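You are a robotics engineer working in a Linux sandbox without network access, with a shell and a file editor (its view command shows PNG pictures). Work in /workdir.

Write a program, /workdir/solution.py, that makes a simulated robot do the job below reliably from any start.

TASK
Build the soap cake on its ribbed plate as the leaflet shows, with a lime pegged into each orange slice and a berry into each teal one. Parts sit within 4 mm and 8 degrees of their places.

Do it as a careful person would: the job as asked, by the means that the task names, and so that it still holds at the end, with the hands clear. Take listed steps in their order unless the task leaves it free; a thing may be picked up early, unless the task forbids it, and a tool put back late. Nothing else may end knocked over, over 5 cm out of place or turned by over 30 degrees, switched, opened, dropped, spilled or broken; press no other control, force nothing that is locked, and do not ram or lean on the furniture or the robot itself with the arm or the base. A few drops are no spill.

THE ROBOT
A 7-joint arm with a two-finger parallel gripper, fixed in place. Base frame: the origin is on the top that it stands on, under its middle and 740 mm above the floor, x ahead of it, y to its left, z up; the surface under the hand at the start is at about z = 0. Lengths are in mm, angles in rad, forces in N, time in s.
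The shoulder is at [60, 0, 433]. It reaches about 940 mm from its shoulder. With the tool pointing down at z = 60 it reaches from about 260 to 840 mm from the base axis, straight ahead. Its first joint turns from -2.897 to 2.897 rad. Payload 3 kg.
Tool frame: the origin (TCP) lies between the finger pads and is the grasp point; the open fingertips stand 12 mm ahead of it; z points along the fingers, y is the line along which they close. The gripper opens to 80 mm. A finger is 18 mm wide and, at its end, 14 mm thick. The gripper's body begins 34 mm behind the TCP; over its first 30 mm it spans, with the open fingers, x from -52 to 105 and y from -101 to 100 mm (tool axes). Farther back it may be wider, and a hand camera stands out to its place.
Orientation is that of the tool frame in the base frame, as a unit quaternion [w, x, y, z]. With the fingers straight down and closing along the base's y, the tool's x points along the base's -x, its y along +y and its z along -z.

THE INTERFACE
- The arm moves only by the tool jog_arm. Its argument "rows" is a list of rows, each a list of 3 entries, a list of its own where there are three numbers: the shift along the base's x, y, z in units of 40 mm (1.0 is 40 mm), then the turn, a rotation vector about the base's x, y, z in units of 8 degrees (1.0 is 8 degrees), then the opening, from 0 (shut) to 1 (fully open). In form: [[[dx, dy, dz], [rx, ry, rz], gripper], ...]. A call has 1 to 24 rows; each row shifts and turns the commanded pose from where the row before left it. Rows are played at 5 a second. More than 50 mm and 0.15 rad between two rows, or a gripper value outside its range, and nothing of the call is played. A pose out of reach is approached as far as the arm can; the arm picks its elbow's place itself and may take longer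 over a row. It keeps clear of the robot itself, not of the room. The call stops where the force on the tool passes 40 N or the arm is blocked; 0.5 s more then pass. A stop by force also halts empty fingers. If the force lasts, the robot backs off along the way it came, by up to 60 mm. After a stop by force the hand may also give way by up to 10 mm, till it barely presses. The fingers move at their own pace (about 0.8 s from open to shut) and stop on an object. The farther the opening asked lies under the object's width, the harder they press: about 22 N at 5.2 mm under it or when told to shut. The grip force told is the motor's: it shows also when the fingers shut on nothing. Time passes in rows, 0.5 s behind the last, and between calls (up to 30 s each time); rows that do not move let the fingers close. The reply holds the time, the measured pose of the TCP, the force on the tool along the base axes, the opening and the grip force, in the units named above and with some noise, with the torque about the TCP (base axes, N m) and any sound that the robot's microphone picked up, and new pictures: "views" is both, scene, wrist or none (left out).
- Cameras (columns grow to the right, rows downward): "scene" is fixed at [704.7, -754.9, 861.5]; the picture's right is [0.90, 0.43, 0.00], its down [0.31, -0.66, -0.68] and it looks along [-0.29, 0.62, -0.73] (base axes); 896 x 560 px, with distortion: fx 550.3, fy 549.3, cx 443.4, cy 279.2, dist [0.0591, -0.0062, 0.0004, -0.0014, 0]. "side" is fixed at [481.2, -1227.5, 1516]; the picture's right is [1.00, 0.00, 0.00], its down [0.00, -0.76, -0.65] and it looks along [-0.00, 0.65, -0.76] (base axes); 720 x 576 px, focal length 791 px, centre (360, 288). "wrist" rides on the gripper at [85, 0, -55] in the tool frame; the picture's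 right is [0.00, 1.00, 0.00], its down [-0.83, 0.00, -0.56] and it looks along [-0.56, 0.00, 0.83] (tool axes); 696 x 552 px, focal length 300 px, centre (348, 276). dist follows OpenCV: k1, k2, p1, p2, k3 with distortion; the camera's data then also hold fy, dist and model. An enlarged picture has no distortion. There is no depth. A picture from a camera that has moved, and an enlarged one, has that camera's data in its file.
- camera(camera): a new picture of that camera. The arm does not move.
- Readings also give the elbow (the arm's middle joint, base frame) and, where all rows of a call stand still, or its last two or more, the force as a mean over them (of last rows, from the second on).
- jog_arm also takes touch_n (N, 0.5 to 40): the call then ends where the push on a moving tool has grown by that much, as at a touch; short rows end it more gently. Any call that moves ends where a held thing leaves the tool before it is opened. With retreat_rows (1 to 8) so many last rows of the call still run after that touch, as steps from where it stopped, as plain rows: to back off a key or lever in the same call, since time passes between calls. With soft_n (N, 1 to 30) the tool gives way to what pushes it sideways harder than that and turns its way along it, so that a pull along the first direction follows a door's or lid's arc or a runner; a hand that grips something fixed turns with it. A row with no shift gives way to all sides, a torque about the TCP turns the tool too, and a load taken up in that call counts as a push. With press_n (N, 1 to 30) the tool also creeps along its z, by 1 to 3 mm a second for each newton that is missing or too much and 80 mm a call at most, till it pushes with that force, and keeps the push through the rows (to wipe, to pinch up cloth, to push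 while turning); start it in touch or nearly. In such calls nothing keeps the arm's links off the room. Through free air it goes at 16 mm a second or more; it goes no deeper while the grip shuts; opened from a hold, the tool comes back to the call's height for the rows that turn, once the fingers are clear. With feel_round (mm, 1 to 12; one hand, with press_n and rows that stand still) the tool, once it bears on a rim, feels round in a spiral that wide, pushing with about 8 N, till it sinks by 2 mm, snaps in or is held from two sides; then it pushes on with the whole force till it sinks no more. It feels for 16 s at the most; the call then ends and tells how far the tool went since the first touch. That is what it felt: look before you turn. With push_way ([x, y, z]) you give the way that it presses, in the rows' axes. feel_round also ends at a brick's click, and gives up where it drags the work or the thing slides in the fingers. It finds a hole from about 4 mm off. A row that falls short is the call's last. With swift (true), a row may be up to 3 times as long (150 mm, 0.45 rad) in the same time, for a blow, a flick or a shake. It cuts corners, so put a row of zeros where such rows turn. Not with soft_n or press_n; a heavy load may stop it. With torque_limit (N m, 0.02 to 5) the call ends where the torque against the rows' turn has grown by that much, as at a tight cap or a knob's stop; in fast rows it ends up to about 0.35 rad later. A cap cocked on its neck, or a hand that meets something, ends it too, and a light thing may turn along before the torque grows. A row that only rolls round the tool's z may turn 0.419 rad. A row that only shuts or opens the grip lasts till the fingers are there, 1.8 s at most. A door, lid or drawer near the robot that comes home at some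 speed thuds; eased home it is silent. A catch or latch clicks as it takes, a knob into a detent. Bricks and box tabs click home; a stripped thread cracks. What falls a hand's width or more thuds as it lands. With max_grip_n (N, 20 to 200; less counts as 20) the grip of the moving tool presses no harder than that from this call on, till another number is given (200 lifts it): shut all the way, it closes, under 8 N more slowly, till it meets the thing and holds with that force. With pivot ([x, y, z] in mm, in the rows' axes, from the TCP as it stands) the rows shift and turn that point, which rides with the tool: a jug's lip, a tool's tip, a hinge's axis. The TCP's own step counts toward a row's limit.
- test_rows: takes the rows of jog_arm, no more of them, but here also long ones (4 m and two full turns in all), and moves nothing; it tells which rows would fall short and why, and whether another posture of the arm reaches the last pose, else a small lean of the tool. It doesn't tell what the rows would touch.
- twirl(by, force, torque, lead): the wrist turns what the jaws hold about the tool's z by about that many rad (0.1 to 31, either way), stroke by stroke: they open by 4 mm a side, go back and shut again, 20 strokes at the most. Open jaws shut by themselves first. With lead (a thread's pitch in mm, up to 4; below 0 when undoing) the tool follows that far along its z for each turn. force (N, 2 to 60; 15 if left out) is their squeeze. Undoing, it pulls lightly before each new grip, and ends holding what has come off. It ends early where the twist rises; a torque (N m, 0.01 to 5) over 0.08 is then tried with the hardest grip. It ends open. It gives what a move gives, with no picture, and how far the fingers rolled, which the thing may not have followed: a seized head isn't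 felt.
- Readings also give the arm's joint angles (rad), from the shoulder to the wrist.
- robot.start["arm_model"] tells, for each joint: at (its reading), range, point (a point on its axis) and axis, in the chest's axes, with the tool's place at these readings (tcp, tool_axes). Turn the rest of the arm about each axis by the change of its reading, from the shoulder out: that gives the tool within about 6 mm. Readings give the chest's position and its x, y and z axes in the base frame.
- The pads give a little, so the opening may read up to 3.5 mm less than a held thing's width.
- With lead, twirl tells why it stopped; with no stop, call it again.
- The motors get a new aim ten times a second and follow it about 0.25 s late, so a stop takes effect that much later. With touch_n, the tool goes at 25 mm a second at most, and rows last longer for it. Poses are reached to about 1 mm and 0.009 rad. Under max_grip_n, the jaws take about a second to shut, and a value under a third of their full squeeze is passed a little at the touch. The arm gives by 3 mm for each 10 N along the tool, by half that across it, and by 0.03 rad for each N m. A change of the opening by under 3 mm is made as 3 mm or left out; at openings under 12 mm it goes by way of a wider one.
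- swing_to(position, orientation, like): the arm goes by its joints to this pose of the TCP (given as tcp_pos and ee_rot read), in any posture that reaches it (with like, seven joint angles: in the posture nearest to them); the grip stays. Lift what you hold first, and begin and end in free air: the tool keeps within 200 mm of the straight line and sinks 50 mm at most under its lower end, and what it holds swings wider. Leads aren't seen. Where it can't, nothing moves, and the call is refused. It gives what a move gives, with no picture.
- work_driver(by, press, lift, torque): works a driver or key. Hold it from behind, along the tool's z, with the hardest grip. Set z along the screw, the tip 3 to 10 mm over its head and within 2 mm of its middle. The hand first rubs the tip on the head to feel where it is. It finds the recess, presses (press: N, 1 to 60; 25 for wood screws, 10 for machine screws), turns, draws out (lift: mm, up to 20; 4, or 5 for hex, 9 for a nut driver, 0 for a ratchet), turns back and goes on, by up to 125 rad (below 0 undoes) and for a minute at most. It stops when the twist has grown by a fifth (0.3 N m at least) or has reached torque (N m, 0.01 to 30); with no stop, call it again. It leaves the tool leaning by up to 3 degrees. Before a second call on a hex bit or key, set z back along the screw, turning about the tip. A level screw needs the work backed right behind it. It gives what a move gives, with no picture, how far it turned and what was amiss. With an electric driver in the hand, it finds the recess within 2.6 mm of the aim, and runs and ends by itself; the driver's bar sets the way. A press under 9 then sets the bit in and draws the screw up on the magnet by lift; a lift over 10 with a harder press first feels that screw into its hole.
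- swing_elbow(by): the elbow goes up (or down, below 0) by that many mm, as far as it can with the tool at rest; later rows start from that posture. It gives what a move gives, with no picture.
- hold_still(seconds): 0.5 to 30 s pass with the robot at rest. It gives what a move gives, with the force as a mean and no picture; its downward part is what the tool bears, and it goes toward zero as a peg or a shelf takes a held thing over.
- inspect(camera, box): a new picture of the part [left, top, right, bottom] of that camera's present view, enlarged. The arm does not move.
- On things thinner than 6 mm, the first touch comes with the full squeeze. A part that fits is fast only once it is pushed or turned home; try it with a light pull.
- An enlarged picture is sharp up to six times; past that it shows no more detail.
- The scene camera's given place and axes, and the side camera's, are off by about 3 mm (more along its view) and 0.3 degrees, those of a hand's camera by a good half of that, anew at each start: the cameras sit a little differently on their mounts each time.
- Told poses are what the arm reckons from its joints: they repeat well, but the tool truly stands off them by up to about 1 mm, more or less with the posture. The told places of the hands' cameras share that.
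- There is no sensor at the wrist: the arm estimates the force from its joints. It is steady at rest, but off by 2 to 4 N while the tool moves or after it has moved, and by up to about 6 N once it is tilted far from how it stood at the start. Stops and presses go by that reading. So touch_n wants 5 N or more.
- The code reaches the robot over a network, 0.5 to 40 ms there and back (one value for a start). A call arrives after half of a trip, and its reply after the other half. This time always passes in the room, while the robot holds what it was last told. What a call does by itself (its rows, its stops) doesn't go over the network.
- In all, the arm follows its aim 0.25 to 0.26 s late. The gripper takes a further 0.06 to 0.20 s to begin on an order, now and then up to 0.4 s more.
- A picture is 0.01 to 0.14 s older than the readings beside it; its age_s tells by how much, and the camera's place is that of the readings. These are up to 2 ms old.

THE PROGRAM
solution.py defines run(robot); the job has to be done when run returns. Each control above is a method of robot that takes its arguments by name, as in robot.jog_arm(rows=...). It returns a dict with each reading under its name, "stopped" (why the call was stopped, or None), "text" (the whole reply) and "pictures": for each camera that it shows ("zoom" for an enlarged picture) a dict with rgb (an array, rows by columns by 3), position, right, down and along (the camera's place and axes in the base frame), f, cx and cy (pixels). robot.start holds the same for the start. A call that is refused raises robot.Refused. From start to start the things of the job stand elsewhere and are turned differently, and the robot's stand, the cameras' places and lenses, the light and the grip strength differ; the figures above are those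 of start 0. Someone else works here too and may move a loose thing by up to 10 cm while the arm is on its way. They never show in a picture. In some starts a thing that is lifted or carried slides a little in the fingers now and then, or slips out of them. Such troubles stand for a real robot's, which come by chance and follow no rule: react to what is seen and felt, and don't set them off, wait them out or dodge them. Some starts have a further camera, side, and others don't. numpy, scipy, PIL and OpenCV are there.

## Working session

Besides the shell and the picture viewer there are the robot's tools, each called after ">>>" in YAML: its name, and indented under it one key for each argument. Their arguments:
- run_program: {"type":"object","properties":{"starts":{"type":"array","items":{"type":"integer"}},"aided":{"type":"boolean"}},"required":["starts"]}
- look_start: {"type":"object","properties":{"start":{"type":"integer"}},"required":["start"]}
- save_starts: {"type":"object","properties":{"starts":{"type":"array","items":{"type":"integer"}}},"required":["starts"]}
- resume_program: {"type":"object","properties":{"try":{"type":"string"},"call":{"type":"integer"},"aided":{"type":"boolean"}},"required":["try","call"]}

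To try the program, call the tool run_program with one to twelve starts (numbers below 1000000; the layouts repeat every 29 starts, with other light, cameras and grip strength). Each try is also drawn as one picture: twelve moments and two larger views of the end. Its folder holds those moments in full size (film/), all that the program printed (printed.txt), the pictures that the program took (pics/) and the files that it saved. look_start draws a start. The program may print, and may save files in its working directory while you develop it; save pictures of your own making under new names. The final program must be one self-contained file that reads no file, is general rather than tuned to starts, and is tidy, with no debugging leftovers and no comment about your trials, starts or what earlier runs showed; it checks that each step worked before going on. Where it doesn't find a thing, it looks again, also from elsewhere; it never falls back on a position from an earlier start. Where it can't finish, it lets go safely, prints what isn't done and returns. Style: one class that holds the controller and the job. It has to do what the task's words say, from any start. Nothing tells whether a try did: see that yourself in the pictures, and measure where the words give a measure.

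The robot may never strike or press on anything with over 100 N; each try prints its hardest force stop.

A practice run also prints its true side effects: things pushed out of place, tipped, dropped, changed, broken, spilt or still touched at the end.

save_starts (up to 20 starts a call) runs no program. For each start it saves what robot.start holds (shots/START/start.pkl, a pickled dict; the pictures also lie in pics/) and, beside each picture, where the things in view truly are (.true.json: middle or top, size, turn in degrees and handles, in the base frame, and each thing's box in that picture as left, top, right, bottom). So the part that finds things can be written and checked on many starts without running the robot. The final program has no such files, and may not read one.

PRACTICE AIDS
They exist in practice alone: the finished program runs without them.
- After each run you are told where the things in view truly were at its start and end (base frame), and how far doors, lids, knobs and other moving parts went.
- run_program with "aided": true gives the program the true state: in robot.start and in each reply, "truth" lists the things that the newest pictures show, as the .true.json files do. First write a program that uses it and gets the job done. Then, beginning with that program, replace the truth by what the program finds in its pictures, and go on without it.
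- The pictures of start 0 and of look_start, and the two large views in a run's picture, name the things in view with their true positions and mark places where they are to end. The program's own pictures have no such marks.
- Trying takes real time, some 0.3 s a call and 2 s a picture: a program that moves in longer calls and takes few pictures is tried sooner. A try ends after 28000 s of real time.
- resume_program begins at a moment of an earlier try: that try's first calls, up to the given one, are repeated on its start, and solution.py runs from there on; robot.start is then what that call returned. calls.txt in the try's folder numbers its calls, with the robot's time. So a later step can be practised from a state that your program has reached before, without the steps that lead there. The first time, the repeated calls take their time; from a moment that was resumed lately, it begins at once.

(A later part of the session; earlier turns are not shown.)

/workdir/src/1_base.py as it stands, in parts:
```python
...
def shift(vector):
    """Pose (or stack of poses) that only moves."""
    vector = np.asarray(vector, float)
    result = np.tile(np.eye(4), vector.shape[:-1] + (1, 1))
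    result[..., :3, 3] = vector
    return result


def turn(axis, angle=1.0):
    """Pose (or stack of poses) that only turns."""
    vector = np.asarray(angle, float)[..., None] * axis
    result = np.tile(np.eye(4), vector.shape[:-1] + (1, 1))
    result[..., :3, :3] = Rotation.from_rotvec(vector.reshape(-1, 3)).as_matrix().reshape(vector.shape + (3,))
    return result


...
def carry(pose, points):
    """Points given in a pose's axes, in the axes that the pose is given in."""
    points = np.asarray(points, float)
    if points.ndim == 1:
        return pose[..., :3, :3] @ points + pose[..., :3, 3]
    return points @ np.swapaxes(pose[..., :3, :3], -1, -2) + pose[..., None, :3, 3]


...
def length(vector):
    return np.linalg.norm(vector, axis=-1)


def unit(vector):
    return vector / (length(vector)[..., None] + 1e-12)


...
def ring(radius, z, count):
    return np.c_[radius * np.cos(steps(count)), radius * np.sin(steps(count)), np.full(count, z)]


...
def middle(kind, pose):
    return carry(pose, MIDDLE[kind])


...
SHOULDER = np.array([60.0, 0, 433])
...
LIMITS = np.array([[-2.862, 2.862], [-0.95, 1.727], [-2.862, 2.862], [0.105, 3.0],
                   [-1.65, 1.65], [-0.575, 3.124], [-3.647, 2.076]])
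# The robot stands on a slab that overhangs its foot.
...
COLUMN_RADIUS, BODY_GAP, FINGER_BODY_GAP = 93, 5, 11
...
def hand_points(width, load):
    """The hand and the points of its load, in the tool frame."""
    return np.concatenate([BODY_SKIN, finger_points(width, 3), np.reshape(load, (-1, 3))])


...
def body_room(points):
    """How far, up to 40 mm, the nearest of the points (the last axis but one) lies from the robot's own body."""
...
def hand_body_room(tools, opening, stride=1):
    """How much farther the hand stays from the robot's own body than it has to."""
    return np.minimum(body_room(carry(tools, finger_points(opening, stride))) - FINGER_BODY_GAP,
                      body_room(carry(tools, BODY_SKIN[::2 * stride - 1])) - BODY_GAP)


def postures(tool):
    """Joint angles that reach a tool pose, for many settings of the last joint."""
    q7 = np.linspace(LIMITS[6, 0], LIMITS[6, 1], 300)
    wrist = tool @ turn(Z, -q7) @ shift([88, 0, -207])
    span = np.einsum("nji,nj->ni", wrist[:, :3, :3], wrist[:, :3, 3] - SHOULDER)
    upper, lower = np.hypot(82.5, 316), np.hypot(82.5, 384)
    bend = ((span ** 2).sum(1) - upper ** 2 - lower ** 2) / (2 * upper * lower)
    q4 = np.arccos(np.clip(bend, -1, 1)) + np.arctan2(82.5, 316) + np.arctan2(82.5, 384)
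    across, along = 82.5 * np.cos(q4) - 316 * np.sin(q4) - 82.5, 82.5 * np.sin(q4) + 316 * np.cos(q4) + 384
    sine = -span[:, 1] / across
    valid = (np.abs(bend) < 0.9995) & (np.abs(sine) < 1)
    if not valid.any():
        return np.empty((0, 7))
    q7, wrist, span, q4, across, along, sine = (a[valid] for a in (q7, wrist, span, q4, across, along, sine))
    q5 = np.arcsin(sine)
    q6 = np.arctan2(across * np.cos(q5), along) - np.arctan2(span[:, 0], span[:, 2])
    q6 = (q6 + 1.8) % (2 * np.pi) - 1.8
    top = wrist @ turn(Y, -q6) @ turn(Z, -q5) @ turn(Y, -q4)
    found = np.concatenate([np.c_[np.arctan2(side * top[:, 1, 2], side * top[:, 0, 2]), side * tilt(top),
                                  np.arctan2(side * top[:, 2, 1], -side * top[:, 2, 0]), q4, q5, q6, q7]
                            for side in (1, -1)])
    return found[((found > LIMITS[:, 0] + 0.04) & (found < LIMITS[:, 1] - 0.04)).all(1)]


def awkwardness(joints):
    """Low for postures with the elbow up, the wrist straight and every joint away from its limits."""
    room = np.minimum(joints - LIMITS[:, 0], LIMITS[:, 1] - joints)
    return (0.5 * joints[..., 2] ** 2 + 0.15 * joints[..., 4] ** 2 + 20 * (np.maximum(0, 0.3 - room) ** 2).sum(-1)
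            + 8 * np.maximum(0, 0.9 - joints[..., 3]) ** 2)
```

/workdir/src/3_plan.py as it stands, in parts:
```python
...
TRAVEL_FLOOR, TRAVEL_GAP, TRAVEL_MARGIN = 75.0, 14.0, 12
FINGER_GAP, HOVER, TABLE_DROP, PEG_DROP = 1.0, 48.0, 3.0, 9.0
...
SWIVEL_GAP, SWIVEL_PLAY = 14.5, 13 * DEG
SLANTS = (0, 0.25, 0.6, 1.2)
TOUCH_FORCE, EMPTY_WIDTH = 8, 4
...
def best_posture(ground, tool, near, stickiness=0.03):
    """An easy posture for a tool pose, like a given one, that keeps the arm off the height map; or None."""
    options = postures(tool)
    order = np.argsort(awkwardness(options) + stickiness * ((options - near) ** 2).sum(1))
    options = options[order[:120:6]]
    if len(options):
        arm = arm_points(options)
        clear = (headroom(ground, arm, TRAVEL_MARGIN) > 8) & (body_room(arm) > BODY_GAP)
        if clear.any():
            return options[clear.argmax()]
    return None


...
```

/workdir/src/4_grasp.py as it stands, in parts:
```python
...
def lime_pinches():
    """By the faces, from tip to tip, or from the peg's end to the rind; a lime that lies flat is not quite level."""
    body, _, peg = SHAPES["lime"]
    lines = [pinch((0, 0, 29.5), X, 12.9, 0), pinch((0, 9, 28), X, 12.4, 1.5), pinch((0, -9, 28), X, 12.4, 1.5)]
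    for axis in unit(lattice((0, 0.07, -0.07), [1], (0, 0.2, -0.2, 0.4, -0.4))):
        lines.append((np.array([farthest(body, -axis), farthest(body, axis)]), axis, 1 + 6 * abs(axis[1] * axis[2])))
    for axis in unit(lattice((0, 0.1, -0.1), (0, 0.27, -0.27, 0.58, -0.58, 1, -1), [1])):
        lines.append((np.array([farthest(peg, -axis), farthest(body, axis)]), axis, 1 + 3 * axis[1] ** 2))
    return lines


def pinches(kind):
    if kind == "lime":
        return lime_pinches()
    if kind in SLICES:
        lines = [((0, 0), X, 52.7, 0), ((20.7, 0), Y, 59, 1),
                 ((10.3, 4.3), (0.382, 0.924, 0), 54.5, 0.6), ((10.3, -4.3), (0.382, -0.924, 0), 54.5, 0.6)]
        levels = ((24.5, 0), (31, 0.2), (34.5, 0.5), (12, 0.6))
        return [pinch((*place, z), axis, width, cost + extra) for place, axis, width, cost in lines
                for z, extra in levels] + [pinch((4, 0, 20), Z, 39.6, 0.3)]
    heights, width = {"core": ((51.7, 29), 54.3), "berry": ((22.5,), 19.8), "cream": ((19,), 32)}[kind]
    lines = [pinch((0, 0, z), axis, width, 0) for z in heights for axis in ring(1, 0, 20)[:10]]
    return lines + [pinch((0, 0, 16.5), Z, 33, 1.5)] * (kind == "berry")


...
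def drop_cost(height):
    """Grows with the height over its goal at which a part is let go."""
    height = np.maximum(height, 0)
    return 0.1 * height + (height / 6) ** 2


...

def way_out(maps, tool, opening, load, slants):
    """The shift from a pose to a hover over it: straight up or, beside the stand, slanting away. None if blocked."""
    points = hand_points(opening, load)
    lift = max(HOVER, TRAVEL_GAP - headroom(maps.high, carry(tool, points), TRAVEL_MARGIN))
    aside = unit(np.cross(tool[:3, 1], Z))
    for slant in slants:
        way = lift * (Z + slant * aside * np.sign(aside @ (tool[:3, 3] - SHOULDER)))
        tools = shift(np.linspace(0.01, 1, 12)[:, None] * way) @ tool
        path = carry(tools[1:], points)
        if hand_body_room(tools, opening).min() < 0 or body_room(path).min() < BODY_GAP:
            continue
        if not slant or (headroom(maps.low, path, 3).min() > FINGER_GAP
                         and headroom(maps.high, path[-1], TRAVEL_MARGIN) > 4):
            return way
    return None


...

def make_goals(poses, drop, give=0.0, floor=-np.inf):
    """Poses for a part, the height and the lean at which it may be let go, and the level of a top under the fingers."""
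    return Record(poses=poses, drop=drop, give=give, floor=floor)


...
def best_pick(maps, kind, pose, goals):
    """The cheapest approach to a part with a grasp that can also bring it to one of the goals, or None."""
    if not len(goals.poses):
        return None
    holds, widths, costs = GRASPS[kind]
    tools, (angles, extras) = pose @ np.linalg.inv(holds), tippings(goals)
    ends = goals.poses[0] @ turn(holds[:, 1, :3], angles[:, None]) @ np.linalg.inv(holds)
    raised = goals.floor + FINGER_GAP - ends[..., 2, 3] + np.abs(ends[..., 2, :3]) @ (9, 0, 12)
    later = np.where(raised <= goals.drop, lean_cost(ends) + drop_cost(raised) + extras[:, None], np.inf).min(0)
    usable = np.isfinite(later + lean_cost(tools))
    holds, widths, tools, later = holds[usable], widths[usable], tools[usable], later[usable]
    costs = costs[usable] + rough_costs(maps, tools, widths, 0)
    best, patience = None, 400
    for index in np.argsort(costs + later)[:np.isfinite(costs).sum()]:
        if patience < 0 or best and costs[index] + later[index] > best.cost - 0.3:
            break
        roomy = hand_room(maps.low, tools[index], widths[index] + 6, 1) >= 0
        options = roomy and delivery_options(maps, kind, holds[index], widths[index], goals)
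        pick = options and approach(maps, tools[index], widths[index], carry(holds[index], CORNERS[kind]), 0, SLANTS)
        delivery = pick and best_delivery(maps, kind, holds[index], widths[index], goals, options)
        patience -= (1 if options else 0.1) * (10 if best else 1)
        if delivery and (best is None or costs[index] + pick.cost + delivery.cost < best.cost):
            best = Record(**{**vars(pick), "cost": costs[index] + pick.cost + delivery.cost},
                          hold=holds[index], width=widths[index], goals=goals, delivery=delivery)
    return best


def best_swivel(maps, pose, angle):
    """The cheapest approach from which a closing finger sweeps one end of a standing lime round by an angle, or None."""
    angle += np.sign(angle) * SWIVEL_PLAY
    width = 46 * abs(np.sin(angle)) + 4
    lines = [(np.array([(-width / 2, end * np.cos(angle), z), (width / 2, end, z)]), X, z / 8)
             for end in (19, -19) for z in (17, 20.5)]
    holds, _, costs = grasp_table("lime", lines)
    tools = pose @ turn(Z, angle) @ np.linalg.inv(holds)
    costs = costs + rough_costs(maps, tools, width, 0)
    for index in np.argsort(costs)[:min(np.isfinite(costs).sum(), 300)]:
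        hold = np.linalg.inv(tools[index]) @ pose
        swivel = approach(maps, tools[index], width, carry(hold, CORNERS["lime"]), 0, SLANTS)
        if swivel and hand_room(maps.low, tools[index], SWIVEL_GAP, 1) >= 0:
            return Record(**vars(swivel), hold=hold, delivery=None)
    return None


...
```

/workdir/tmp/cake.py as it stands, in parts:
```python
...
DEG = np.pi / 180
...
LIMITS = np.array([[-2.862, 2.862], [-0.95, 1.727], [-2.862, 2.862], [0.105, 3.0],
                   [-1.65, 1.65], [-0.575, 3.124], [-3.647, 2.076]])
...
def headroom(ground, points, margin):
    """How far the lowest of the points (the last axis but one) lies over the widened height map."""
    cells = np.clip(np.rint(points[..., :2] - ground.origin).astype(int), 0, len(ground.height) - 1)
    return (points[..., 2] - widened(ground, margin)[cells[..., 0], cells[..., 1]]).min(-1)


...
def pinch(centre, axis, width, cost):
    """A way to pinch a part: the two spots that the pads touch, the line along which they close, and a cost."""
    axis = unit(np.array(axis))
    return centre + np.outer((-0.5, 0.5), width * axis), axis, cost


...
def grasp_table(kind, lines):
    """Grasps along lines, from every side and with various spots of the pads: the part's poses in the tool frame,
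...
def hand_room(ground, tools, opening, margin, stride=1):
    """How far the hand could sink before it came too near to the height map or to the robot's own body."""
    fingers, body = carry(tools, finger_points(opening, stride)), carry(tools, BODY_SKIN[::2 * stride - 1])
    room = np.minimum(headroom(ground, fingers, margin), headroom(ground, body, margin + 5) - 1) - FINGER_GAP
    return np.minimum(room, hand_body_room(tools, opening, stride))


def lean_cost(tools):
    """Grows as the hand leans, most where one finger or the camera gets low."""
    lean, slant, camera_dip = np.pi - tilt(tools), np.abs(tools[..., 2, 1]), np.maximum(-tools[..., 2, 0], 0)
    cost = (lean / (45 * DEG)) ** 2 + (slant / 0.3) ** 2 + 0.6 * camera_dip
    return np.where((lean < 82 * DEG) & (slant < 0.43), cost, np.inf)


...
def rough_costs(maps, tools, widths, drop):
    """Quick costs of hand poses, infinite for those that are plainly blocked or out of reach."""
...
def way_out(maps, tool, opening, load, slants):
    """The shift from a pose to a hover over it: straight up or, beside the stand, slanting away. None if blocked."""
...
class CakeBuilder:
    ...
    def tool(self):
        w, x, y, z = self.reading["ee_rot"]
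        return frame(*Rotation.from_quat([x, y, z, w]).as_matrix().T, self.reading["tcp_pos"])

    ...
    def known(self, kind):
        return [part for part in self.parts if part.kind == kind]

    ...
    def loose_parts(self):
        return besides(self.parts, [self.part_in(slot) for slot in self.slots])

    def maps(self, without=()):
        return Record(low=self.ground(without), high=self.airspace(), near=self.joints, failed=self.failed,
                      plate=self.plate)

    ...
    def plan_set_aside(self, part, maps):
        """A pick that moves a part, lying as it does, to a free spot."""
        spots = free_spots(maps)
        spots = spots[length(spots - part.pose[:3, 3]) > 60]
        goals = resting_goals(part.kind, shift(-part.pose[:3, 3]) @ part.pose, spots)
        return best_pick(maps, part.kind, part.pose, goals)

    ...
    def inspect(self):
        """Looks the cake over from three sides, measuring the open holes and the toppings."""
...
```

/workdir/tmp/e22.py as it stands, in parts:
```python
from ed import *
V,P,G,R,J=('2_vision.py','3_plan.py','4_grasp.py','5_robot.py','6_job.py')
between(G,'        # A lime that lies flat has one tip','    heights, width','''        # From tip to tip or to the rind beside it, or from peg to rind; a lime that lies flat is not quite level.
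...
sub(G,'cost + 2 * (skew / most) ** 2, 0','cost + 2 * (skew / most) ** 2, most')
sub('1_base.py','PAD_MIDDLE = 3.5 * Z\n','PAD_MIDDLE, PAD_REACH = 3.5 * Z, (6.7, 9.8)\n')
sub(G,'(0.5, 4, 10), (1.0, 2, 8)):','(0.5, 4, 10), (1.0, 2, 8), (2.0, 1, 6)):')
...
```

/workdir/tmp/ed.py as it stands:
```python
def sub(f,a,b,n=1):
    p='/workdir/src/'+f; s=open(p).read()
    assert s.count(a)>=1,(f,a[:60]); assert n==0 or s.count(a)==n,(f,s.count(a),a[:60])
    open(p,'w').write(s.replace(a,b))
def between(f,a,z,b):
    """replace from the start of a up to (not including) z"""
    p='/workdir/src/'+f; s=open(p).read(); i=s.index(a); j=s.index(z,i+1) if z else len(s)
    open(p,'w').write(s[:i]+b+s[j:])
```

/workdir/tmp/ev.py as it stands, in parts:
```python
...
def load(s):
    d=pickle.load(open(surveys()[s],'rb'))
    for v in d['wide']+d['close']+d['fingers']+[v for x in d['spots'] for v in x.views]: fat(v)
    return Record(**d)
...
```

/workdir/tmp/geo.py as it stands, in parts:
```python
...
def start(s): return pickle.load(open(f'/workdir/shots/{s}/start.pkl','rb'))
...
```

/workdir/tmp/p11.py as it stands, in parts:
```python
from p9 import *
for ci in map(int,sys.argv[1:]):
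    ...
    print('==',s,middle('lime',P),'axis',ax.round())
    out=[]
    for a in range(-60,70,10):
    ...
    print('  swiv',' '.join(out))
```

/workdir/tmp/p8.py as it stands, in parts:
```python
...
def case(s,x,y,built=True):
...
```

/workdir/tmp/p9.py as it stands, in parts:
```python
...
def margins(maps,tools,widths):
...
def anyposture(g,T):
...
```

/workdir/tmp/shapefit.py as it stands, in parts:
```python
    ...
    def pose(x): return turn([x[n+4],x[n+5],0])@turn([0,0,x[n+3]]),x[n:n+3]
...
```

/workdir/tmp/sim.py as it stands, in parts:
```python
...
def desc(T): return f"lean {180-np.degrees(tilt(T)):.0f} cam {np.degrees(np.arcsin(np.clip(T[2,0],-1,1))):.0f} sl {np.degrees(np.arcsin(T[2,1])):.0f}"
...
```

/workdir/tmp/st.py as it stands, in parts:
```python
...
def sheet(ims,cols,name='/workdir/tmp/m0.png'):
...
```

```bash
cd /workdir/tmp && python an_probe2.py 2>&1 | cut -c1-420 | tail -14; cat > a14.py <<'E'
from an_probe2 import *
sl,co,cz=pickle.load(open('probe2.pkl','rb')); m=(co.argmin(1)==4)&(sl.min(1)>7)&(cz[:,4,2]<170)&(co[:,4]<105)&((V=='body')|good)
az=np.degrees(np.arctan2(cz[:,4,1],cz[:,4,0]-60))
im=np.full((400,900,3),255,np.uint8)
for k,(z0,z1) in enumerate(((98,120),(120,145),(145,170))):
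  for i in np.flatnonzero(m&(cz[:,4,2]>=z0)&(cz[:,4,2]<z1)): cv2.circle(im,(int(150+k*300-cz[i,4,1]*1.4),int(380-(cz[i,4,0]-60)*3)),2,(0,160,0) if good[i] else (255,0,0),-1)
  for r in (78,88,98): cv2.ellipse(im,(150+k*300,380),(int(r*1.4),r*3),0,180,360,(0,0,0),1)
sheet([im],1)
E
python a14.py
```

```text
body1 130 ['70:0/26', '75:0/23', '80:1/36', '85:9/46', '90:26/48', '95:59/61', '100:75/75', '105:70/70', '110:86/86', '115:80/80', '120:88/88']
body2 98 ['70:0/0', '75:0/1', '80:0/0', '85:1/1', '90:0/0', '95:3/3', '100:17/17', '105:32/33', '110:51/53', '115:54/54', '120:68/68']
body2 130 ['70:0/6', '75:0/12', '80:2/18', '85:1/15', '90:14/27', '95:24/29', '100:45/45', '105:38/39', '110:50/50', '115:61/61', '120:62/62']
body2 170 ['70:0/2', '75:0/4', '80:0/4', '85:0/4', '90:2/5', '95:10/11', '100:9/9', '105:19/19', '110:17/17', '115:35/35', '120:36/36']
rear 98 ['70:0/0', '75:0/0', '80:0/0', '85:1/1', '90:0/0', '95:2/2', '100:2/2', '105:8/8', '110:6/6', '115:5/5', '120:10/10']
rear 130 ['70:0/0', '75:0/0', '80:0/1', '85:0/0', '90:0/0', '95:1/1', '100:4/4', '105:4/4', '110:5/5', '115:10/10', '120:14/14']
camera 98 ['70:0/3', '75:0/2', '80:0/5', '85:3/8', '90:4/6', '95:8/8', '100:15/15', '105:16/16', '110:19/19', '115:28/28', '120:25/25']
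camera 130 ['70:0/15', '75:0/12', '80:0/28', '85:6/33', '90:10/19', '95:31/34', '100:38/38', '105:43/43', '110:52/52', '115:58/58', '120:62/62']
camera 170 ['70:0/8', '75:0/8', '80:9/18', '85:20/30', '90:24/27', '95:30/30', '100:29/29', '105:50/50', '110:49/49', '115:69/69', '120:59/59']
camera 230 ['70:1/1', '75:2/3', '80:1/2', '85:3/3', '90:2/3', '95:2/2', '100:7/7', '105:2/2', '110:6/6', '115:5/5', '120:3/3']
link7 98 ['70:0/0', '75:0/0', '80:0/0', '85:0/0', '90:0/0', '95:1/1', '100:3/3', '105:1/1', '110:14/14', '115:9/9', '120:6/6']
link7 130 ['70:2/2', '75:5/10', '80:4/9', '85:9/9', '90:9/11', '95:11/13', '100:16/16', '105:28/29', '110:31/31', '115:43/43', '120:50/50']
link7 170 ['70:4/20', '75:2/11', '80:5/17', '85:6/19', '90:13/20', '95:30/36', '100:31/31', '105:70/70', '110:87/88', '115:85/85', '120:122/122']
link7 230 ['70:0/2', '75:0/3', '80:0/4', '85:0/5', '90:3/6', '95:10/14', '100:9/9', '105:15/15', '110:21/21', '115:24/24', '120:40/40']
```

```bash
cd /workdir/tmp && cat > p12.py <<'E'
from p9 import *
import collections
def why(maps,tool,width,load):
    ok=[(m,g) for m,g in ((7,26),(6,14),(4,10),(2,8),(1,6)) if hand_room(maps.low,tool,np.array([width,width+g]),m).min()>=0]
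    if not ok: return 'room'
    need=5+2*(12-load[:,2].min())*abs(tool[2,1]/tool[2,2])
    if ok[0][1]<need: return 'needed'
    r,q=anyposture(maps.low,tool)
    if r<0: return 'noposture'
    j=best_posture(maps.low,tool,maps.near)
    if j is None: return 'missedposture'
    way=way_out(maps,tool,width+ok[0][1],load,SLANTS)
    if way is None: return 'way'
    h=best_posture(maps.high,shift(way)@tool,j,3.0)
    if h is None: return 'hover'
    if np.abs(h-j).max()>.7: return 'hoverfar'
    return 'OK'
def diagnose(b,part,table=None,n=400):
    k=part.kind; maps=b.maps(b.loose_parts()); holds,widths,costs=table or GRASPS[k]; tools=part.pose@np.linalg.inv(holds); sel=np.flatnonzero(np.isfinite(lean_cost(tools)))
    M=np.concatenate([margins(maps,tools[q],widths[q]) for q in np.array_split(sel,len(sel)//500+1)]); good=np.flatnonzero(M.min(1)>=0); C=collections.defaultdict(list)
    for i in good[::max(1,len(good)//n)]: j=sel[i]; C[why(maps,tools[j],widths[j],carry(holds[j],CORNERS[k]))].append((j,i))
    print(k,middle(k,part.pose).round(),len(good))
    for w,L in C.items():
        j,i=max(L,key=lambda ji:anyposture(maps.low,tools[ji[0]])[0]); r,q=anyposture(maps.low,tools[j]); print('  ',w,len(L),desc(tools[j]),f'w{widths[j]:.0f}',M[i].round(1),f'arm {r:.0f}',None if q is None else q.round(1))
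    o=np.argsort(-M.min(1))[:4000:8]; best=max(o,key=lambda i:min(M[i].min(),anyposture(maps.low,tools[sel[i]])[0]) if M[i].min()>-6 else -99); print('   best',M[best].round(1),round(anyposture(maps.low,tools[sel[best]])[0]),desc(tools[sel[best]]),f'w{widths[sel[best]]:.0f}')
if __name__=='__main__':
    b,part=case(27,182,-29); diagnose(b,part)
    diagnose(b,min(b.known('berry'),key=lambda p:length(p.pose[:2,3]-(200,45))))
    b,part=case(21,167,-37); T=grasp_table('lime',[pinch((0,y,z),X,12.5,0) for y,z in ((0,33),(6,32.2),(-6,32.2),(10,31),(-10,31),(14,29),(-14,29))])
    for a in (0,25,35): print(a-12); diagnose(b,Record(kind='lime',pose=part.pose@turn(Z,a*DEG)),T)
E
timeout 570 python p12.py
```

```text
lime [182. -30.  14.] 18
   needed 14 lean 25 cam -17 sl 18 w31 [0.3 4.3 3.1] arm 0 [ 0.8  1.  -0.7  2.8 -1.5 -0.5 -1.3]
   noposture 4 lean 23 cam -18 sl 14 w31 [1.9 4.1 3.9] arm -10 [ 0.7  1.  -0.7  2.8 -1.4 -0.5 -1.5]
   best [-3.7  0.3  9.1] 9 lean 25 cam -17 sl 18 w31
berry [200.  45.   9.] 0
   best [-4.4  5.3 -1.5] 29 lean 34 cam 28 sl -18 w20
-12
lime [167. -37.  17.] 9
   noposture 9 lean 27 cam -27 sl 0 w12 [11.3  0.   4. ] arm -17 [ 2.  -0.7 -2.8  2.8 -1.5  0.5 -2.2]
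   best [11.5 -2.6 -1.4] 35 lean 50 cam 50 sl -0 w12
13
lime [167. -37.  17.] 6
   noposture 6 lean 22 cam -22 sl 0 w12 [10.4  9.8  0.3] arm -9 [ 0.6  1.  -0.7  2.8 -1.4 -0.5 -2. ]
   best [ 5.5 -0.8 -4.6] 0 lean 25 cam -25 sl 0 w12
23
lime [167. -37.  17.] 0
   best [12.6 -3.7 -2.4] 35 lean 52 cam 52 sl -0 w12
```

```bash
cd /workdir/tmp && python - <<'E'
from st import *
import glob
d=pickle.load(open(glob.glob('/workdir/shots/0/start.pkl')[0],'rb'))
m=d['arm_model']; print([np.round(j['range'],2).tolist() for j in (m['joints'] if isinstance(m,dict) and 'joints' in m else m)] if not isinstance(m,dict) or 'joints' in m else m.keys())
E
cat > p13.py <<'E'
from p12 import *
for q5 in (2.0,2.4,2.85):
    cake.LIMITS[4]=[-q5,q5]; print('=== q5',q5)
    b,part=case(27,182,-29); diagnose(b,part)
    diagnose(b,min(b.known('berry'),key=lambda p:length(p.pose[:2,3]-(200,45))))
    b,part=case(21,167,-37)
    for a in (0,): diagnose(b,Record(kind='lime',pose=part.pose@turn(Z,a*DEG)))
    for c in ((12,179,-38),(16,195,-40),(2,160,-79)): diagnose(*case(*c))
E
timeout 570 python p13.py | cut -c1-130; grep -h -B1 -A1 REFUSED ../runs/015_start*/log.txt | grep REFUSED | cut -c1-200 | awk '!s[substr($0,8,70)]++' | head -6
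```

```text
dict_keys(['at', 'range', 'point', 'axis', 'slides', 'tcp', 'tool_axes'])
=== q5 2.0
lime [182. -30.  14.] 18
   needed 14 lean 25 cam -17 sl 18 w31 [0.3 4.3 3.1] arm 0 [ 0.8  1.  -0.7  2.8 -1.5 -0.5 -1.3]
   noposture 4 lean 23 cam -18 sl 14 w31 [1.9 4.1 3.9] arm -10 [ 0.7  1.  -0.7  2.8 -1.4 -0.5 -1.5]
   best [-3.7  0.3  9.1] 9 lean 25 cam -17 sl 18 w31
berry [200.  45.   9.] 0
   best [-4.4  5.3 -1.5] 29 lean 34 cam 28 sl -18 w20
lime [167. -37.  17.] 0
   best [ 3.9 -2.4 -5.2] -4 lean 25 cam -25 sl 0 w13
lime [179. -38.  25.] 0
   best [20.9  4.2 -5. ] 23 lean 73 cam 73 sl -0 w13
lime [195. -40.  25.] 60
   noposture 31 lean 20 cam -20 sl -0 w46 [ 2.5 10.1  4.7] arm -12 [ 0.2  0.9 -0.6  2.8 -1.4 -0.5 -1.8]
   missedposture 1 lean 23 cam -23 sl -0 w46 [4.  2.7 1.5] arm 3 [-0.8  0.9  0.6  2.8  1.5 -0.4  1.8]
   needed 19 lean 23 cam -20 sl 11 w45 [0.4 6.1 9.8] arm 8 [ 0.5  1.  -0.7  2.8 -1.5 -0.5 -1.5]
   hover 2 lean 23 cam -23 sl -0 w46 [3.7 2.4 3.4] arm 3 [ 0.2  0.9 -0.6  2.8 -1.5 -0.4 -1.7]
   room 7 lean 26 cam -14 sl 22 w44 [ 1.1 13.   3.5] arm 6 [ 0.8  1.  -0.7  2.8 -1.5 -0.5 -1.2]
   best [8.4 7.9 3. ] 2 lean 23 cam -20 sl 11 w45
lime [161. -79.  26.] 0
   best [-1.1 21.9 -6. ] -99 lean 10 cam -10 sl 0 w46
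=== q5 2.4
lime [182. -30.  14.] 18
   needed 14 lean 25 cam -17 sl 18 w31 [0.3 4.3 3.1] arm 0 [ 0.8  1.  -0.7  2.8 -1.5 -0.5 -1.3]
   noposture 4 lean 23 cam -18 sl 14 w31 [1.9 4.1 3.9] arm -10 [ 0.7  1.  -0.7  2.8 -1.4 -0.5 -1.5]
   best [-3.7  0.3  9.1] 9 lean 25 cam -17 sl 18 w31
berry [200.  45.   9.] 0
   best [-4.4  5.3 -1.5] 29 lean 34 cam 28 sl -18 w20
lime [167. -37.  17.] 0
   best [ 3.9 -2.4 -5.2] -4 lean 25 cam -25 sl 0 w13
lime [179. -38.  25.] 0
   best [20.9  4.2 -5. ] 23 lean 73 cam 73 sl -0 w13
lime [195. -40.  25.] 60
   noposture 31 lean 20 cam -20 sl -0 w46 [ 2.5 10.1  4.7] arm -12 [ 0.2  0.9 -0.6  2.8 -1.4 -0.5 -1.8]
   missedposture 1 lean 23 cam -23 sl -0 w46 [4.  2.7 1.5] arm 3 [-0.8  0.9  0.6  2.8  1.5 -0.4  1.8]
   needed 19 lean 23 cam -20 sl 11 w45 [0.4 6.1 9.8] arm 8 [ 0.5  1.  -0.7  2.8 -1.5 -0.5 -1.5]
   hover 2 lean 23 cam -23 sl -0 w46 [3.7 2.4 3.4] arm 3 [ 0.2  0.9 -0.6  2.8 -1.5 -0.4 -1.7]
   room 7 lean 26 cam -14 sl 22 w44 [ 1.1 13.   3.5] arm 6 [ 0.8  1.  -0.7  2.8 -1.5 -0.5 -1.2]
   best [8.4 7.9 3. ] 2 lean 23 cam -20 sl 11 w45
lime [161. -79.  26.] 0
   best [-1.1 21.9 -6. ] -99 lean 10 cam -10 sl 0 w46
=== q5 2.85
lime [182. -30.  14.] 18
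   needed 14 lean 25 cam -17 sl 18 w31 [0.3 4.3 3.1] arm 0 [ 0.8  1.  -0.7  2.8 -1.5 -0.5 -1.3]
   noposture 4 lean 23 cam -18 sl 14 w31 [1.9 4.1 3.9] arm -10 [ 0.7  1.  -0.7  2.8 -1.4 -0.5 -1.5]
   best [-3.7  0.3  9.1] 9 lean 25 cam -17 sl 18 w31
berry [200.  45.   9.] 0
   best [-4.4  5.3 -1.5] 29 lean 34 cam 28 sl -18 w20
lime [167. -37.  17.] 0
   best [ 3.9 -2.4 -5.2] -4 lean 25 cam -25 sl 0 w13
lime [179. -38.  25.] 0
   best [20.9  4.2 -5. ] 23 lean 73 cam 73 sl -0 w13
lime [195. -40.  25.] 60
   noposture 31 lean 20 cam -20 sl -0 w46 [ 2.5 10.1  4.7] arm -12 [ 0.2  0.9 -0.6  2.8 -1.4 -0.5 -1.8]
   missedposture 1 lean 23 cam -23 sl -0 w46 [4.  2.7 1.5] arm 3 [-0.8  0.9  0.6  2.8  1.5 -0.4  1.8]
   needed 19 lean 23 cam -20 sl 11 w45 [0.4 6.1 9.8] arm 8 [ 0.5  1.  -0.7  2.8 -1.5 -0.5 -1.5]
   hover 2 lean 23 cam -23 sl -0 w46 [3.7 2.4 3.4] arm 3 [ 0.2  0.9 -0.6  2.8 -1.5 -0.4 -1.7]
   room 7 lean 26 cam -14 sl 22 w44 [ 1.1 13.   3.5] arm 6 [ 0.8  1.  -0.7  2.8 -1.5 -0.5 -1.2]
   best [8.4 7.9 3. ] 2 lean 23 cam -20 sl 11 w45
lime [161. -79.  26.] 0
   best [-1.1 21.9 -6. ] -99 lean 10 cam -10 sl 0 w46
   868   REFUSED swing_to it found no way there; nothing moved [-0.31, -0.55, -0.28, 2.8, -0.17, 0.93, -2.81] [-0.87, -0.99, 0.39, 2.84, 0.42, 1.23, -1.02]
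   550   REFUSED swing_to it found no way there; nothing moved [-0.44, 0.06, 0.47, 2.82, -1.48, -0.01, -0.4] [-1.19, -0.15, 1.13, 2.93, -2.67, -0.31, -0.43]
   551   REFUSED swing_to it found no way there; nothing moved [-0.61, 0.07, 0.64, 2.82, -1.48, 0.0, -0.4] [-1.19, -0.15, 1.13, 2.93, -2.67, -0.31, -0.43]
   572   REFUSED swing_to it found no way there; nothing moved [-0.74, 0.06, 0.6, 2.92, -2.56, -0.13, -0.63] [-1.19, -0.16, 1.13, 2.93, -2.65, -0.31, -0.45]
   573   REFUSED swing_to it found no way there; nothing moved [-0.73, -0.08, 0.6, 2.94, -2.5, -0.25, -0.67] [-0.38, 0.15, 0.35, 2.73, -1.31, -0.0, 0.16]
   663   REFUSED swing_to it found no way there; nothing moved [0.36, -0.26, -0.48, 2.99, -0.32, 1.16, 0.08] [0.61, -0.79, -0.79, 2.99, -0.48, 1.66, 0.24]
```

```bash
cd /workdir/tmp && python - <<'E'
import pickle,numpy as np
print(np.round(pickle.load(open('/workdir/shots/0/start.pkl','rb'))['arm_model']['range'],2).tolist())
E
cat > p13.py <<'E'
import p12,p9,inspect
from p12 import *
src=inspect.getsource(cake.postures).replace("def postures(tool)","def half(tool,flip)").replace("q5 = np.arcsin(sine)","q5 = np.arcsin(sine); q5=np.sign(q5)*np.pi-q5 if flip else q5")
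exec(src,cake.__dict__)
cake.postures=p9.postures=p12.postures=lambda T:np.r_[cake.half(T,0),cake.half(T,1)]
cake.LIMITS[4]=[-2.85,2.85]
if __name__=='__main__':
    b,part=case(27,182,-29); diagnose(b,part)
    diagnose(b,min(b.known('berry'),key=lambda p:length(p.pose[:2,3]-(200,45))))
    b,part=case(21,167,-37)
    for a in (0,25): diagnose(b,Record(kind='lime',pose=part.pose@turn(Z,a*DEG)),grasp_table('lime',[pinch((0,y,z),X,12.5,0) for y,z in ((0,29.5),(0,33),(6,32.2),(-6,32.2),(10,31),(-10,31),(14,29),(-14,29))]))
    for c in ((12,179,-38),(16,195,-40),(2,160,-79)): diagnose(*case(*c))
E
timeout 570 python p13.py | cut -c1-130
```

```text
[[-2.86, 2.86], [-1.73, 1.73], [-2.86, 2.86], [0.1, 3.04], [-2.86, 2.86], [-0.58, 3.12], [-3.65, 2.08]]
lime [182. -30.  14.] 18
   needed 14 lean 25 cam -17 sl 18 w31 [1.  5.  0.9] arm 35 [ 0.4  0.8 -0.5  2.7 -1.9 -0.1 -0.9]
   hoverfar 3 lean 23 cam -18 sl 14 w31 [2.7 4.9 1.6] arm 35 [ 0.2  0.8 -0.4  2.7 -2.  -0.1 -1. ]
   OK 1 lean 25 cam -20 sl 14 w31 [3.3 0.8 2.2] arm 35 [ 0.3  0.9 -0.5  2.7 -1.9 -0.2 -1.1]
   best [1.9 4.1 3.9] 35 lean 23 cam -18 sl 14 w31
berry [200.  45.   9.] 0
   best [-4.4  5.3 -1.5] 29 lean 34 cam 28 sl -18 w20
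lime [167. -37.  17.] 9
   OK 8 lean 27 cam -27 sl 0 w12 [13.3  2.   0.2] arm 35 [ 0.3  1.  -0.6  2.7 -1.8 -0.5 -1.4]
   hoverfar 1 lean 22 cam -22 sl 0 w12 [11.1  9.8  0.6] arm 35 [-0.1  0.8 -0.4  2.7 -1.9 -0.2 -1.5]
   best [10.6  4.3  3.3] 35 lean 25 cam -25 sl 0 w12
lime [167. -37.  17.] 6
   hoverfar 1 lean 22 cam -22 sl 0 w12 [10.4  9.8  0.3] arm 35 [ 0.1  0.8 -0.4  2.7 -2.  -0.1 -1.6]
   OK 5 lean 25 cam -25 sl 0 w12 [11.7  5.4  0.9] arm 35 [ 0.3  0.9 -0.6  2.7 -1.9 -0.3 -1.7]
   best [9.6 4.3 3.1] 35 lean 25 cam -25 sl 0 w12
lime [179. -38.  25.] 0
   best [ 4.2 -1.2  0.6] 35 lean 25 cam -22 sl 11 w45
lime [195. -40.  25.] 60
   OK 29 lean 25 cam -25 sl -0 w46 [6.4 0.7 7.8] arm 35 [ 0.2  1.  -0.6  2.7 -1.8 -0.5 -1.4]
   hoverfar 5 lean 18 cam -18 sl -0 w46 [ 2.5 11.1  1.1] arm 35 [-0.5  0.8 -0.1  2.7 -2.2  0.  -1.3]
   needed 19 lean 25 cam -22 sl 11 w45 [6.1 0.7 3.8] arm 35 [ 0.4  1.  -0.6  2.7 -1.8 -0.4 -1.2]
   room 7 lean 21 cam -17 sl 11 w45 [ 0.1 11.3  5.4] arm 35 [-0.   0.8 -0.3  2.7 -2.  -0.1 -1.1]
   best [8.3 7.8 5.4] 35 lean 23 cam -20 sl 11 w45
lime [161. -79.  26.] 0
   best [-1.1 21.9 -6. ] 12 lean 10 cam -10 sl 0 w46
```

```bash
cd /workdir/tmp && python - <<'E'
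from ed import *
f='1_base.py'
sub(f,'[-1.65, 1.65], [-0.575','[-2.25, 2.25], [-0.575')
sub(f,'''    q7, wrist, span, q4, across, along, sine = (a[valid] for a in (q7, wrist, span, q4, across, along, sine))
    q5 = np.arcsin(sine)
''','''    q5 = np.arcsin(sine[valid])
    q5, twice = np.r_[q5, np.copysign(np.pi, q5) - q5], np.tile(np.flatnonzero(valid), 2)
    q7, wrist, span, q4, across, along = (a[twice] for a in (q7, wrist, span, q4, across, along))
''')
sub(f,'''            + 8 * np.maximum(0, 0.9 - joints[..., 3]) ** 2)''','''            + 8 * np.maximum(0, 0.9 - joints[..., 3]) ** 2 + 4 * np.maximum(0, np.abs(joints[..., 4]) - 1.35))''')
f='3_plan.py'
sub(f,'''    order = np.argsort(awkwardness(options) + stickiness * ((options - near) ** 2).sum(1))
    options = options[order[:120:6]]
    if len(options):
''','''    order = np.argsort(awkwardness(options) + stickiness * ((options - near) ** 2).sum(1))
    if len(options):
        options = options[order[np.unique((np.linspace(0, 1, 30) ** 1.5 * (len(order) - 1)).astype(int))]]
''')
f='4_grasp.py'
sub(f,'''    lines = [pinch((0, 0, 29.5), X, 12.9, 0), pinch((0, 9, 28), X, 12.4, 1.5), pinch((0, -9, 28), X, 12.4, 1.5)]
''','''    faces = ((0, 29.5, 0), (9, 28, 1.5), (-9, 28, 1.5), (0, 32.5, 3), (8, 31, 4), (-8, 31, 4))
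    lines = [pinch((0, y, z), X, 12.9 - abs(y) / 18, cost) for y, z, cost in faces]
''')
sub(f,'''    return lines + [pinch((0, 0, 16.5), Z, 33, 1.5)] * (kind == "berry")
''','''    if kind == "berry":
        lines += [pinch((0, 0, 22.5), axis, 21, 2.5) for rise in (0.35, 0.7) for axis in ring(1, rise, 16)]
        lines.append(pinch((0, 0, 16.5), Z, 33, 1.5))
    return lines
''')
between(f,'def way_out','def make_goals','''def way_out(maps, tool, opening, load, ways):
    """The shift from a pose to a hover over it, along the first of the ways that is clear; or None."""
    points = hand_points(opening, load)
    lift = max(HOVER, TRAVEL_GAP - headroom(maps.high, carry(tool, points), TRAVEL_MARGIN))
    for way in ways:
        tools = shift(np.linspace(0.01, 1, 12)[:, None] * lift * way) @ tool
        path = carry(tools[1:], points)
        if hand_body_room(tools, opening).min() < 0 or body_room(path).min() < BODY_GAP:
            continue
        if way is Z or headroom(maps.low, path, 2).min() > FINGER_GAP and headroom(maps.high, path[-1], TRAVEL_MARGIN) > 4:
            return lift * way
    return None


def approach(maps, tool, width, load, drop=0, free=False):
    """How the hand comes down to a pose, or to within a drop of it: plumb or, if free to, aslant. None if it cannot."""
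    # Fingers that close along a slope need a wider opening to pass a part on a plumb way.
    plumb_gap = 5 + 2 * (12 - load[:, 2].min()) * abs(tool[2, 1] / tool[2, 2])
    options = []
    for cost, margin, gap in ((0, 7, 26), (0.15, 6, 14), (0.5, 4, 10), (1.0, 2, 8), (2.0, 1, 6)):
        opening = min(width + gap, 80)
        raised = max(-hand_room(maps.low, tool, np.array([width, opening]), margin).min(), 0)
        if raised <= drop and (free or opening - width >= plumb_gap):
            options.append((cost + drop_cost(raised), opening, raised))
    if not options:
        return None
    cost, opening, raised = min(options)
    tool = shift(Z * raised) @ tool
    joints = best_posture(maps.low, tool, maps.near)
    aside = unit(np.cross(tool[:3, 1], Z))
    aside *= np.sign(aside @ (tool[:3, 3] - SHOULDER))
    up = Z if opening - width >= plumb_gap else (Z - tool[2, 1] * tool[:3, 1]) / (1 - tool[2, 1] ** 2)
    ways = [up] + [up + slant * aside for slant in SLANTS if free]
    way = None if joints is None else way_out(maps, tool, opening, load, ways)
    hover = None if way is None else best_posture(maps.high, shift(way) @ tool, joints, 3.0)
    if hover is None or np.abs(hover - joints).max() > 0.7:
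        return None
    return Record(tool=tool, opening=opening, raised=raised, way=way, hover=hover,
                  cost=cost + 0.5 * awkwardness(joints) + length(way[:2]) / way[2])


''')
sub(f,'CORNERS[kind]), 0, SLANTS)','CORNERS[kind]), free=True)')
sub(f,'CORNERS["lime"]), 0, SLANTS)','CORNERS["lime"]), free=True)')
sub(f,'''    lines = [(np.array([(-width / 2, end * np.cos(angle), z), (width / 2, end, z)]), X, z / 8)
             for end in (19, -19) for z in (17, 20.5)]
''','''    lines = [(np.array([(-width / 2, side * end * np.cos(angle), z), (width / 2, side * end, z)]), X, z / 3)
             for end, z in ((19, 20), (17.5, 23), (16, 25), (14, 27)) for side in (1, -1)]
''')
sub('3_plan.py','SLANTS = (0, 0.25, 0.6, 1.2)','SLANTS = (0.25, 0.6, 1.2)')
E
sh build.sh; (timeout 560 python p11.py 1 5 > s1.txt 2>&1 & timeout 560 python p11.py 7 13 14 > s2.txt 2>&1; wait); cat s1.txt s2.txt
```

```text
== 2 [160.65 -78.99  25.56] axis 60.0
  pick -60:- -50:- -40:6.8/50 -30:4.9/45 -20:4.5/50 -10:3.7/50 0:3.6/50 10:3.6/47 20:5.1/48 30:- 40:- 50:- 60:-
  swiv -66:- -54:0.3/47 -42:0.4/42 -30:0.4/42 -18:- -5:- 5:- 18:- 30:- 42:- 54:- 66:-
== 12 [178.81 -37.86  25.01] axis 72.0
  pick -60:- -50:- -40:- -30:3.4/52 -20:3.1/50 -10:3.1/22 0:3.2/52 10:3.2/53 20:3.5/53 30:5.1/53 40:- 50:- 60:-
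  swiv -66:2.1/22 -54:1.0/23 -42:1.1/23 -30:0.3/48 -18:- -5:- 5:- 18:- 30:- 42:- 54:- 66:-
== 21 [166.95 -36.92  17.34] axis -12.0
  pick -60:- -50:- -40:- -30:- -20:- -10:- 0:- 10:- 20:- 30:- 40:- 50:- 60:-
  swiv -66:- -54:- -42:- -30:- -18:- -5:- 5:- 18:- 30:- 42:- 54:- 66:-
== 16 [194.7  -40.13  25.41] axis 70.0
  pick -60:- -50:- -40:3.4/50 -30:2.2/45 -20:2.2/20 -10:2.3/20 0:2.2/22 10:2.0/22 20:2.1/22 30:2.0/42 40:7.3/52 50:- 60:-
  swiv -66:1.4/25 -54:1.3/25 -42:1.1/22 -30:1.3/22 -18:0.1/47 -5:- 5:- 18:- 30:- 42:- 54:0.5/45 66:2.1/40
== 13 [179.71   6.2   16.11] axis -5.0
  pick -60:- -50:- -40:- -30:- -20:4.6/23 -10:- 0:- 10:5.1/58 20:3.7/58 30:4.4/53 40:- 50:- 60:-
  swiv -66:- -54:- -42:- -30:- -18:- -5:- 5:- 18:2.3/48 30:- 42:- 54:- 66:-
```

```bash
cd /workdir/tmp && python - <<'E'
s=open('p12.py').read()
a=s.index('def why'); z=s.index('def diagnose')
s=s[:a]+'''def why(maps,tool,width,load):
    if not np.isfinite(rough_costs(maps,tool[None],np.array([width]),0)[0]): return 'rough'
    if approach(maps,tool,width,load,free=True): return 'OK'
    if hand_room(maps.low,tool,np.array([width,width+6]),1).min()<0: return 'room'
    if anyposture(maps.low,tool)[0]<0: return 'noposture'
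    if best_posture(maps.low,tool,maps.near) is None: return 'missedposture'
    w=[]; o=cake.way_out; cake.way_out=lambda *a:(w.append(o(*a)),w[-1])[1]; approach(maps,tool,width,load,free=True); cake.way_out=o
    if w[0] is None: return 'way'
    return 'hover' if best_posture(maps.high,shift(w[0])@tool,best_posture(maps.low,tool,maps.near),3.) is None else 'hoverfar'
'''+s[z:s.index("if __name__")]+'''if __name__=='__main__':
    b,part=case(27,182,-29); berry=min(b.known('berry'),key=lambda p:length(p.pose[:2,3]-(200,45)))
    for b,p in ((b,part),(b,berry),case(21,167,-37),case(16,195,-40)):
        diagnose(b,p); r=b.plan_set_aside(p,b.maps(b.loose_parts())); print('   aside',r and (round(r.cost,1),desc(r.tool),r.way))
'''
open('p12.py','w').write(s)
E
timeout 570 python p12.py | cut -c1-140
```

```text
lime [182. -30.  14.] 18
   hoverfar 14 lean 21 cam -15 sl 14 w31 [1.6 8.5 3.4] arm 35 [ 0.1  0.8 -0.3  2.7 -2.1  0.  -1. ]
   hover 4 lean 25 cam -17 sl 18 w31 [1.  5.  0.9] arm 35 [ 0.4  0.8 -0.5  2.7 -1.9 -0.1 -0.9]
   best [1.9 4.1 3.9] 35 lean 23 cam -18 sl 14 w31
   aside None
berry [200.  45.   9.] 19
   hoverfar 11 lean 14 cam -14 sl -0 w21 [1.6 7.2 8.8] arm 35 [0.4 0.7 0.  2.7 2.2 0.2 1.7]
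   noposture 8 lean 7 cam -7 sl -0 w21 [ 0.5 18.9  9.7] arm -99 None
   best [4.2 9.8 7.8] 35 lean 14 cam -14 sl -0 w21
   aside None
lime [167. -37.  17.] 1
   hover 1 lean 27 cam -27 sl 0 w12 [12.1  0.9  0.3] arm 35 [ 0.3  1.  -0.6  2.7 -1.9 -0.5 -1.4]
   best [12.1  0.9  0.3] 35 lean 27 cam -27 sl 0 w12
   aside None
lime [195. -40.  25.] 60
   hover 6 lean 25 cam -25 sl -0 w46 [6.4 0.7 7.8] arm 35 [ 0.2  1.  -0.6  2.7 -1.8 -0.5 -1.4]
   OK 25 lean 23 cam -23 sl -0 w46 [1.7 0.7 5.7] arm 35 [-0.2  0.8 -0.4  2.7 -1.9 -0.2 -1.4]
   hoverfar 22 lean 20 cam -20 sl -0 w46 [2.2 5.9 3.3] arm 35 [-0.4  0.8 -0.2  2.7 -2.1 -0.1 -1.3]
   room 7 lean 21 cam -17 sl 11 w45 [ 0.1 11.3  5.4] arm 35 [-0.   0.8 -0.3  2.7 -2.  -0.1 -1.1]
   best [8.3 7.8 5.4] 35 lean 23 cam -20 sl 11 w45
   aside (np.float64(3.6), 'lean 23 cam -23 sl -0', array([ 0.  ,  0.  , 79.67]))
```

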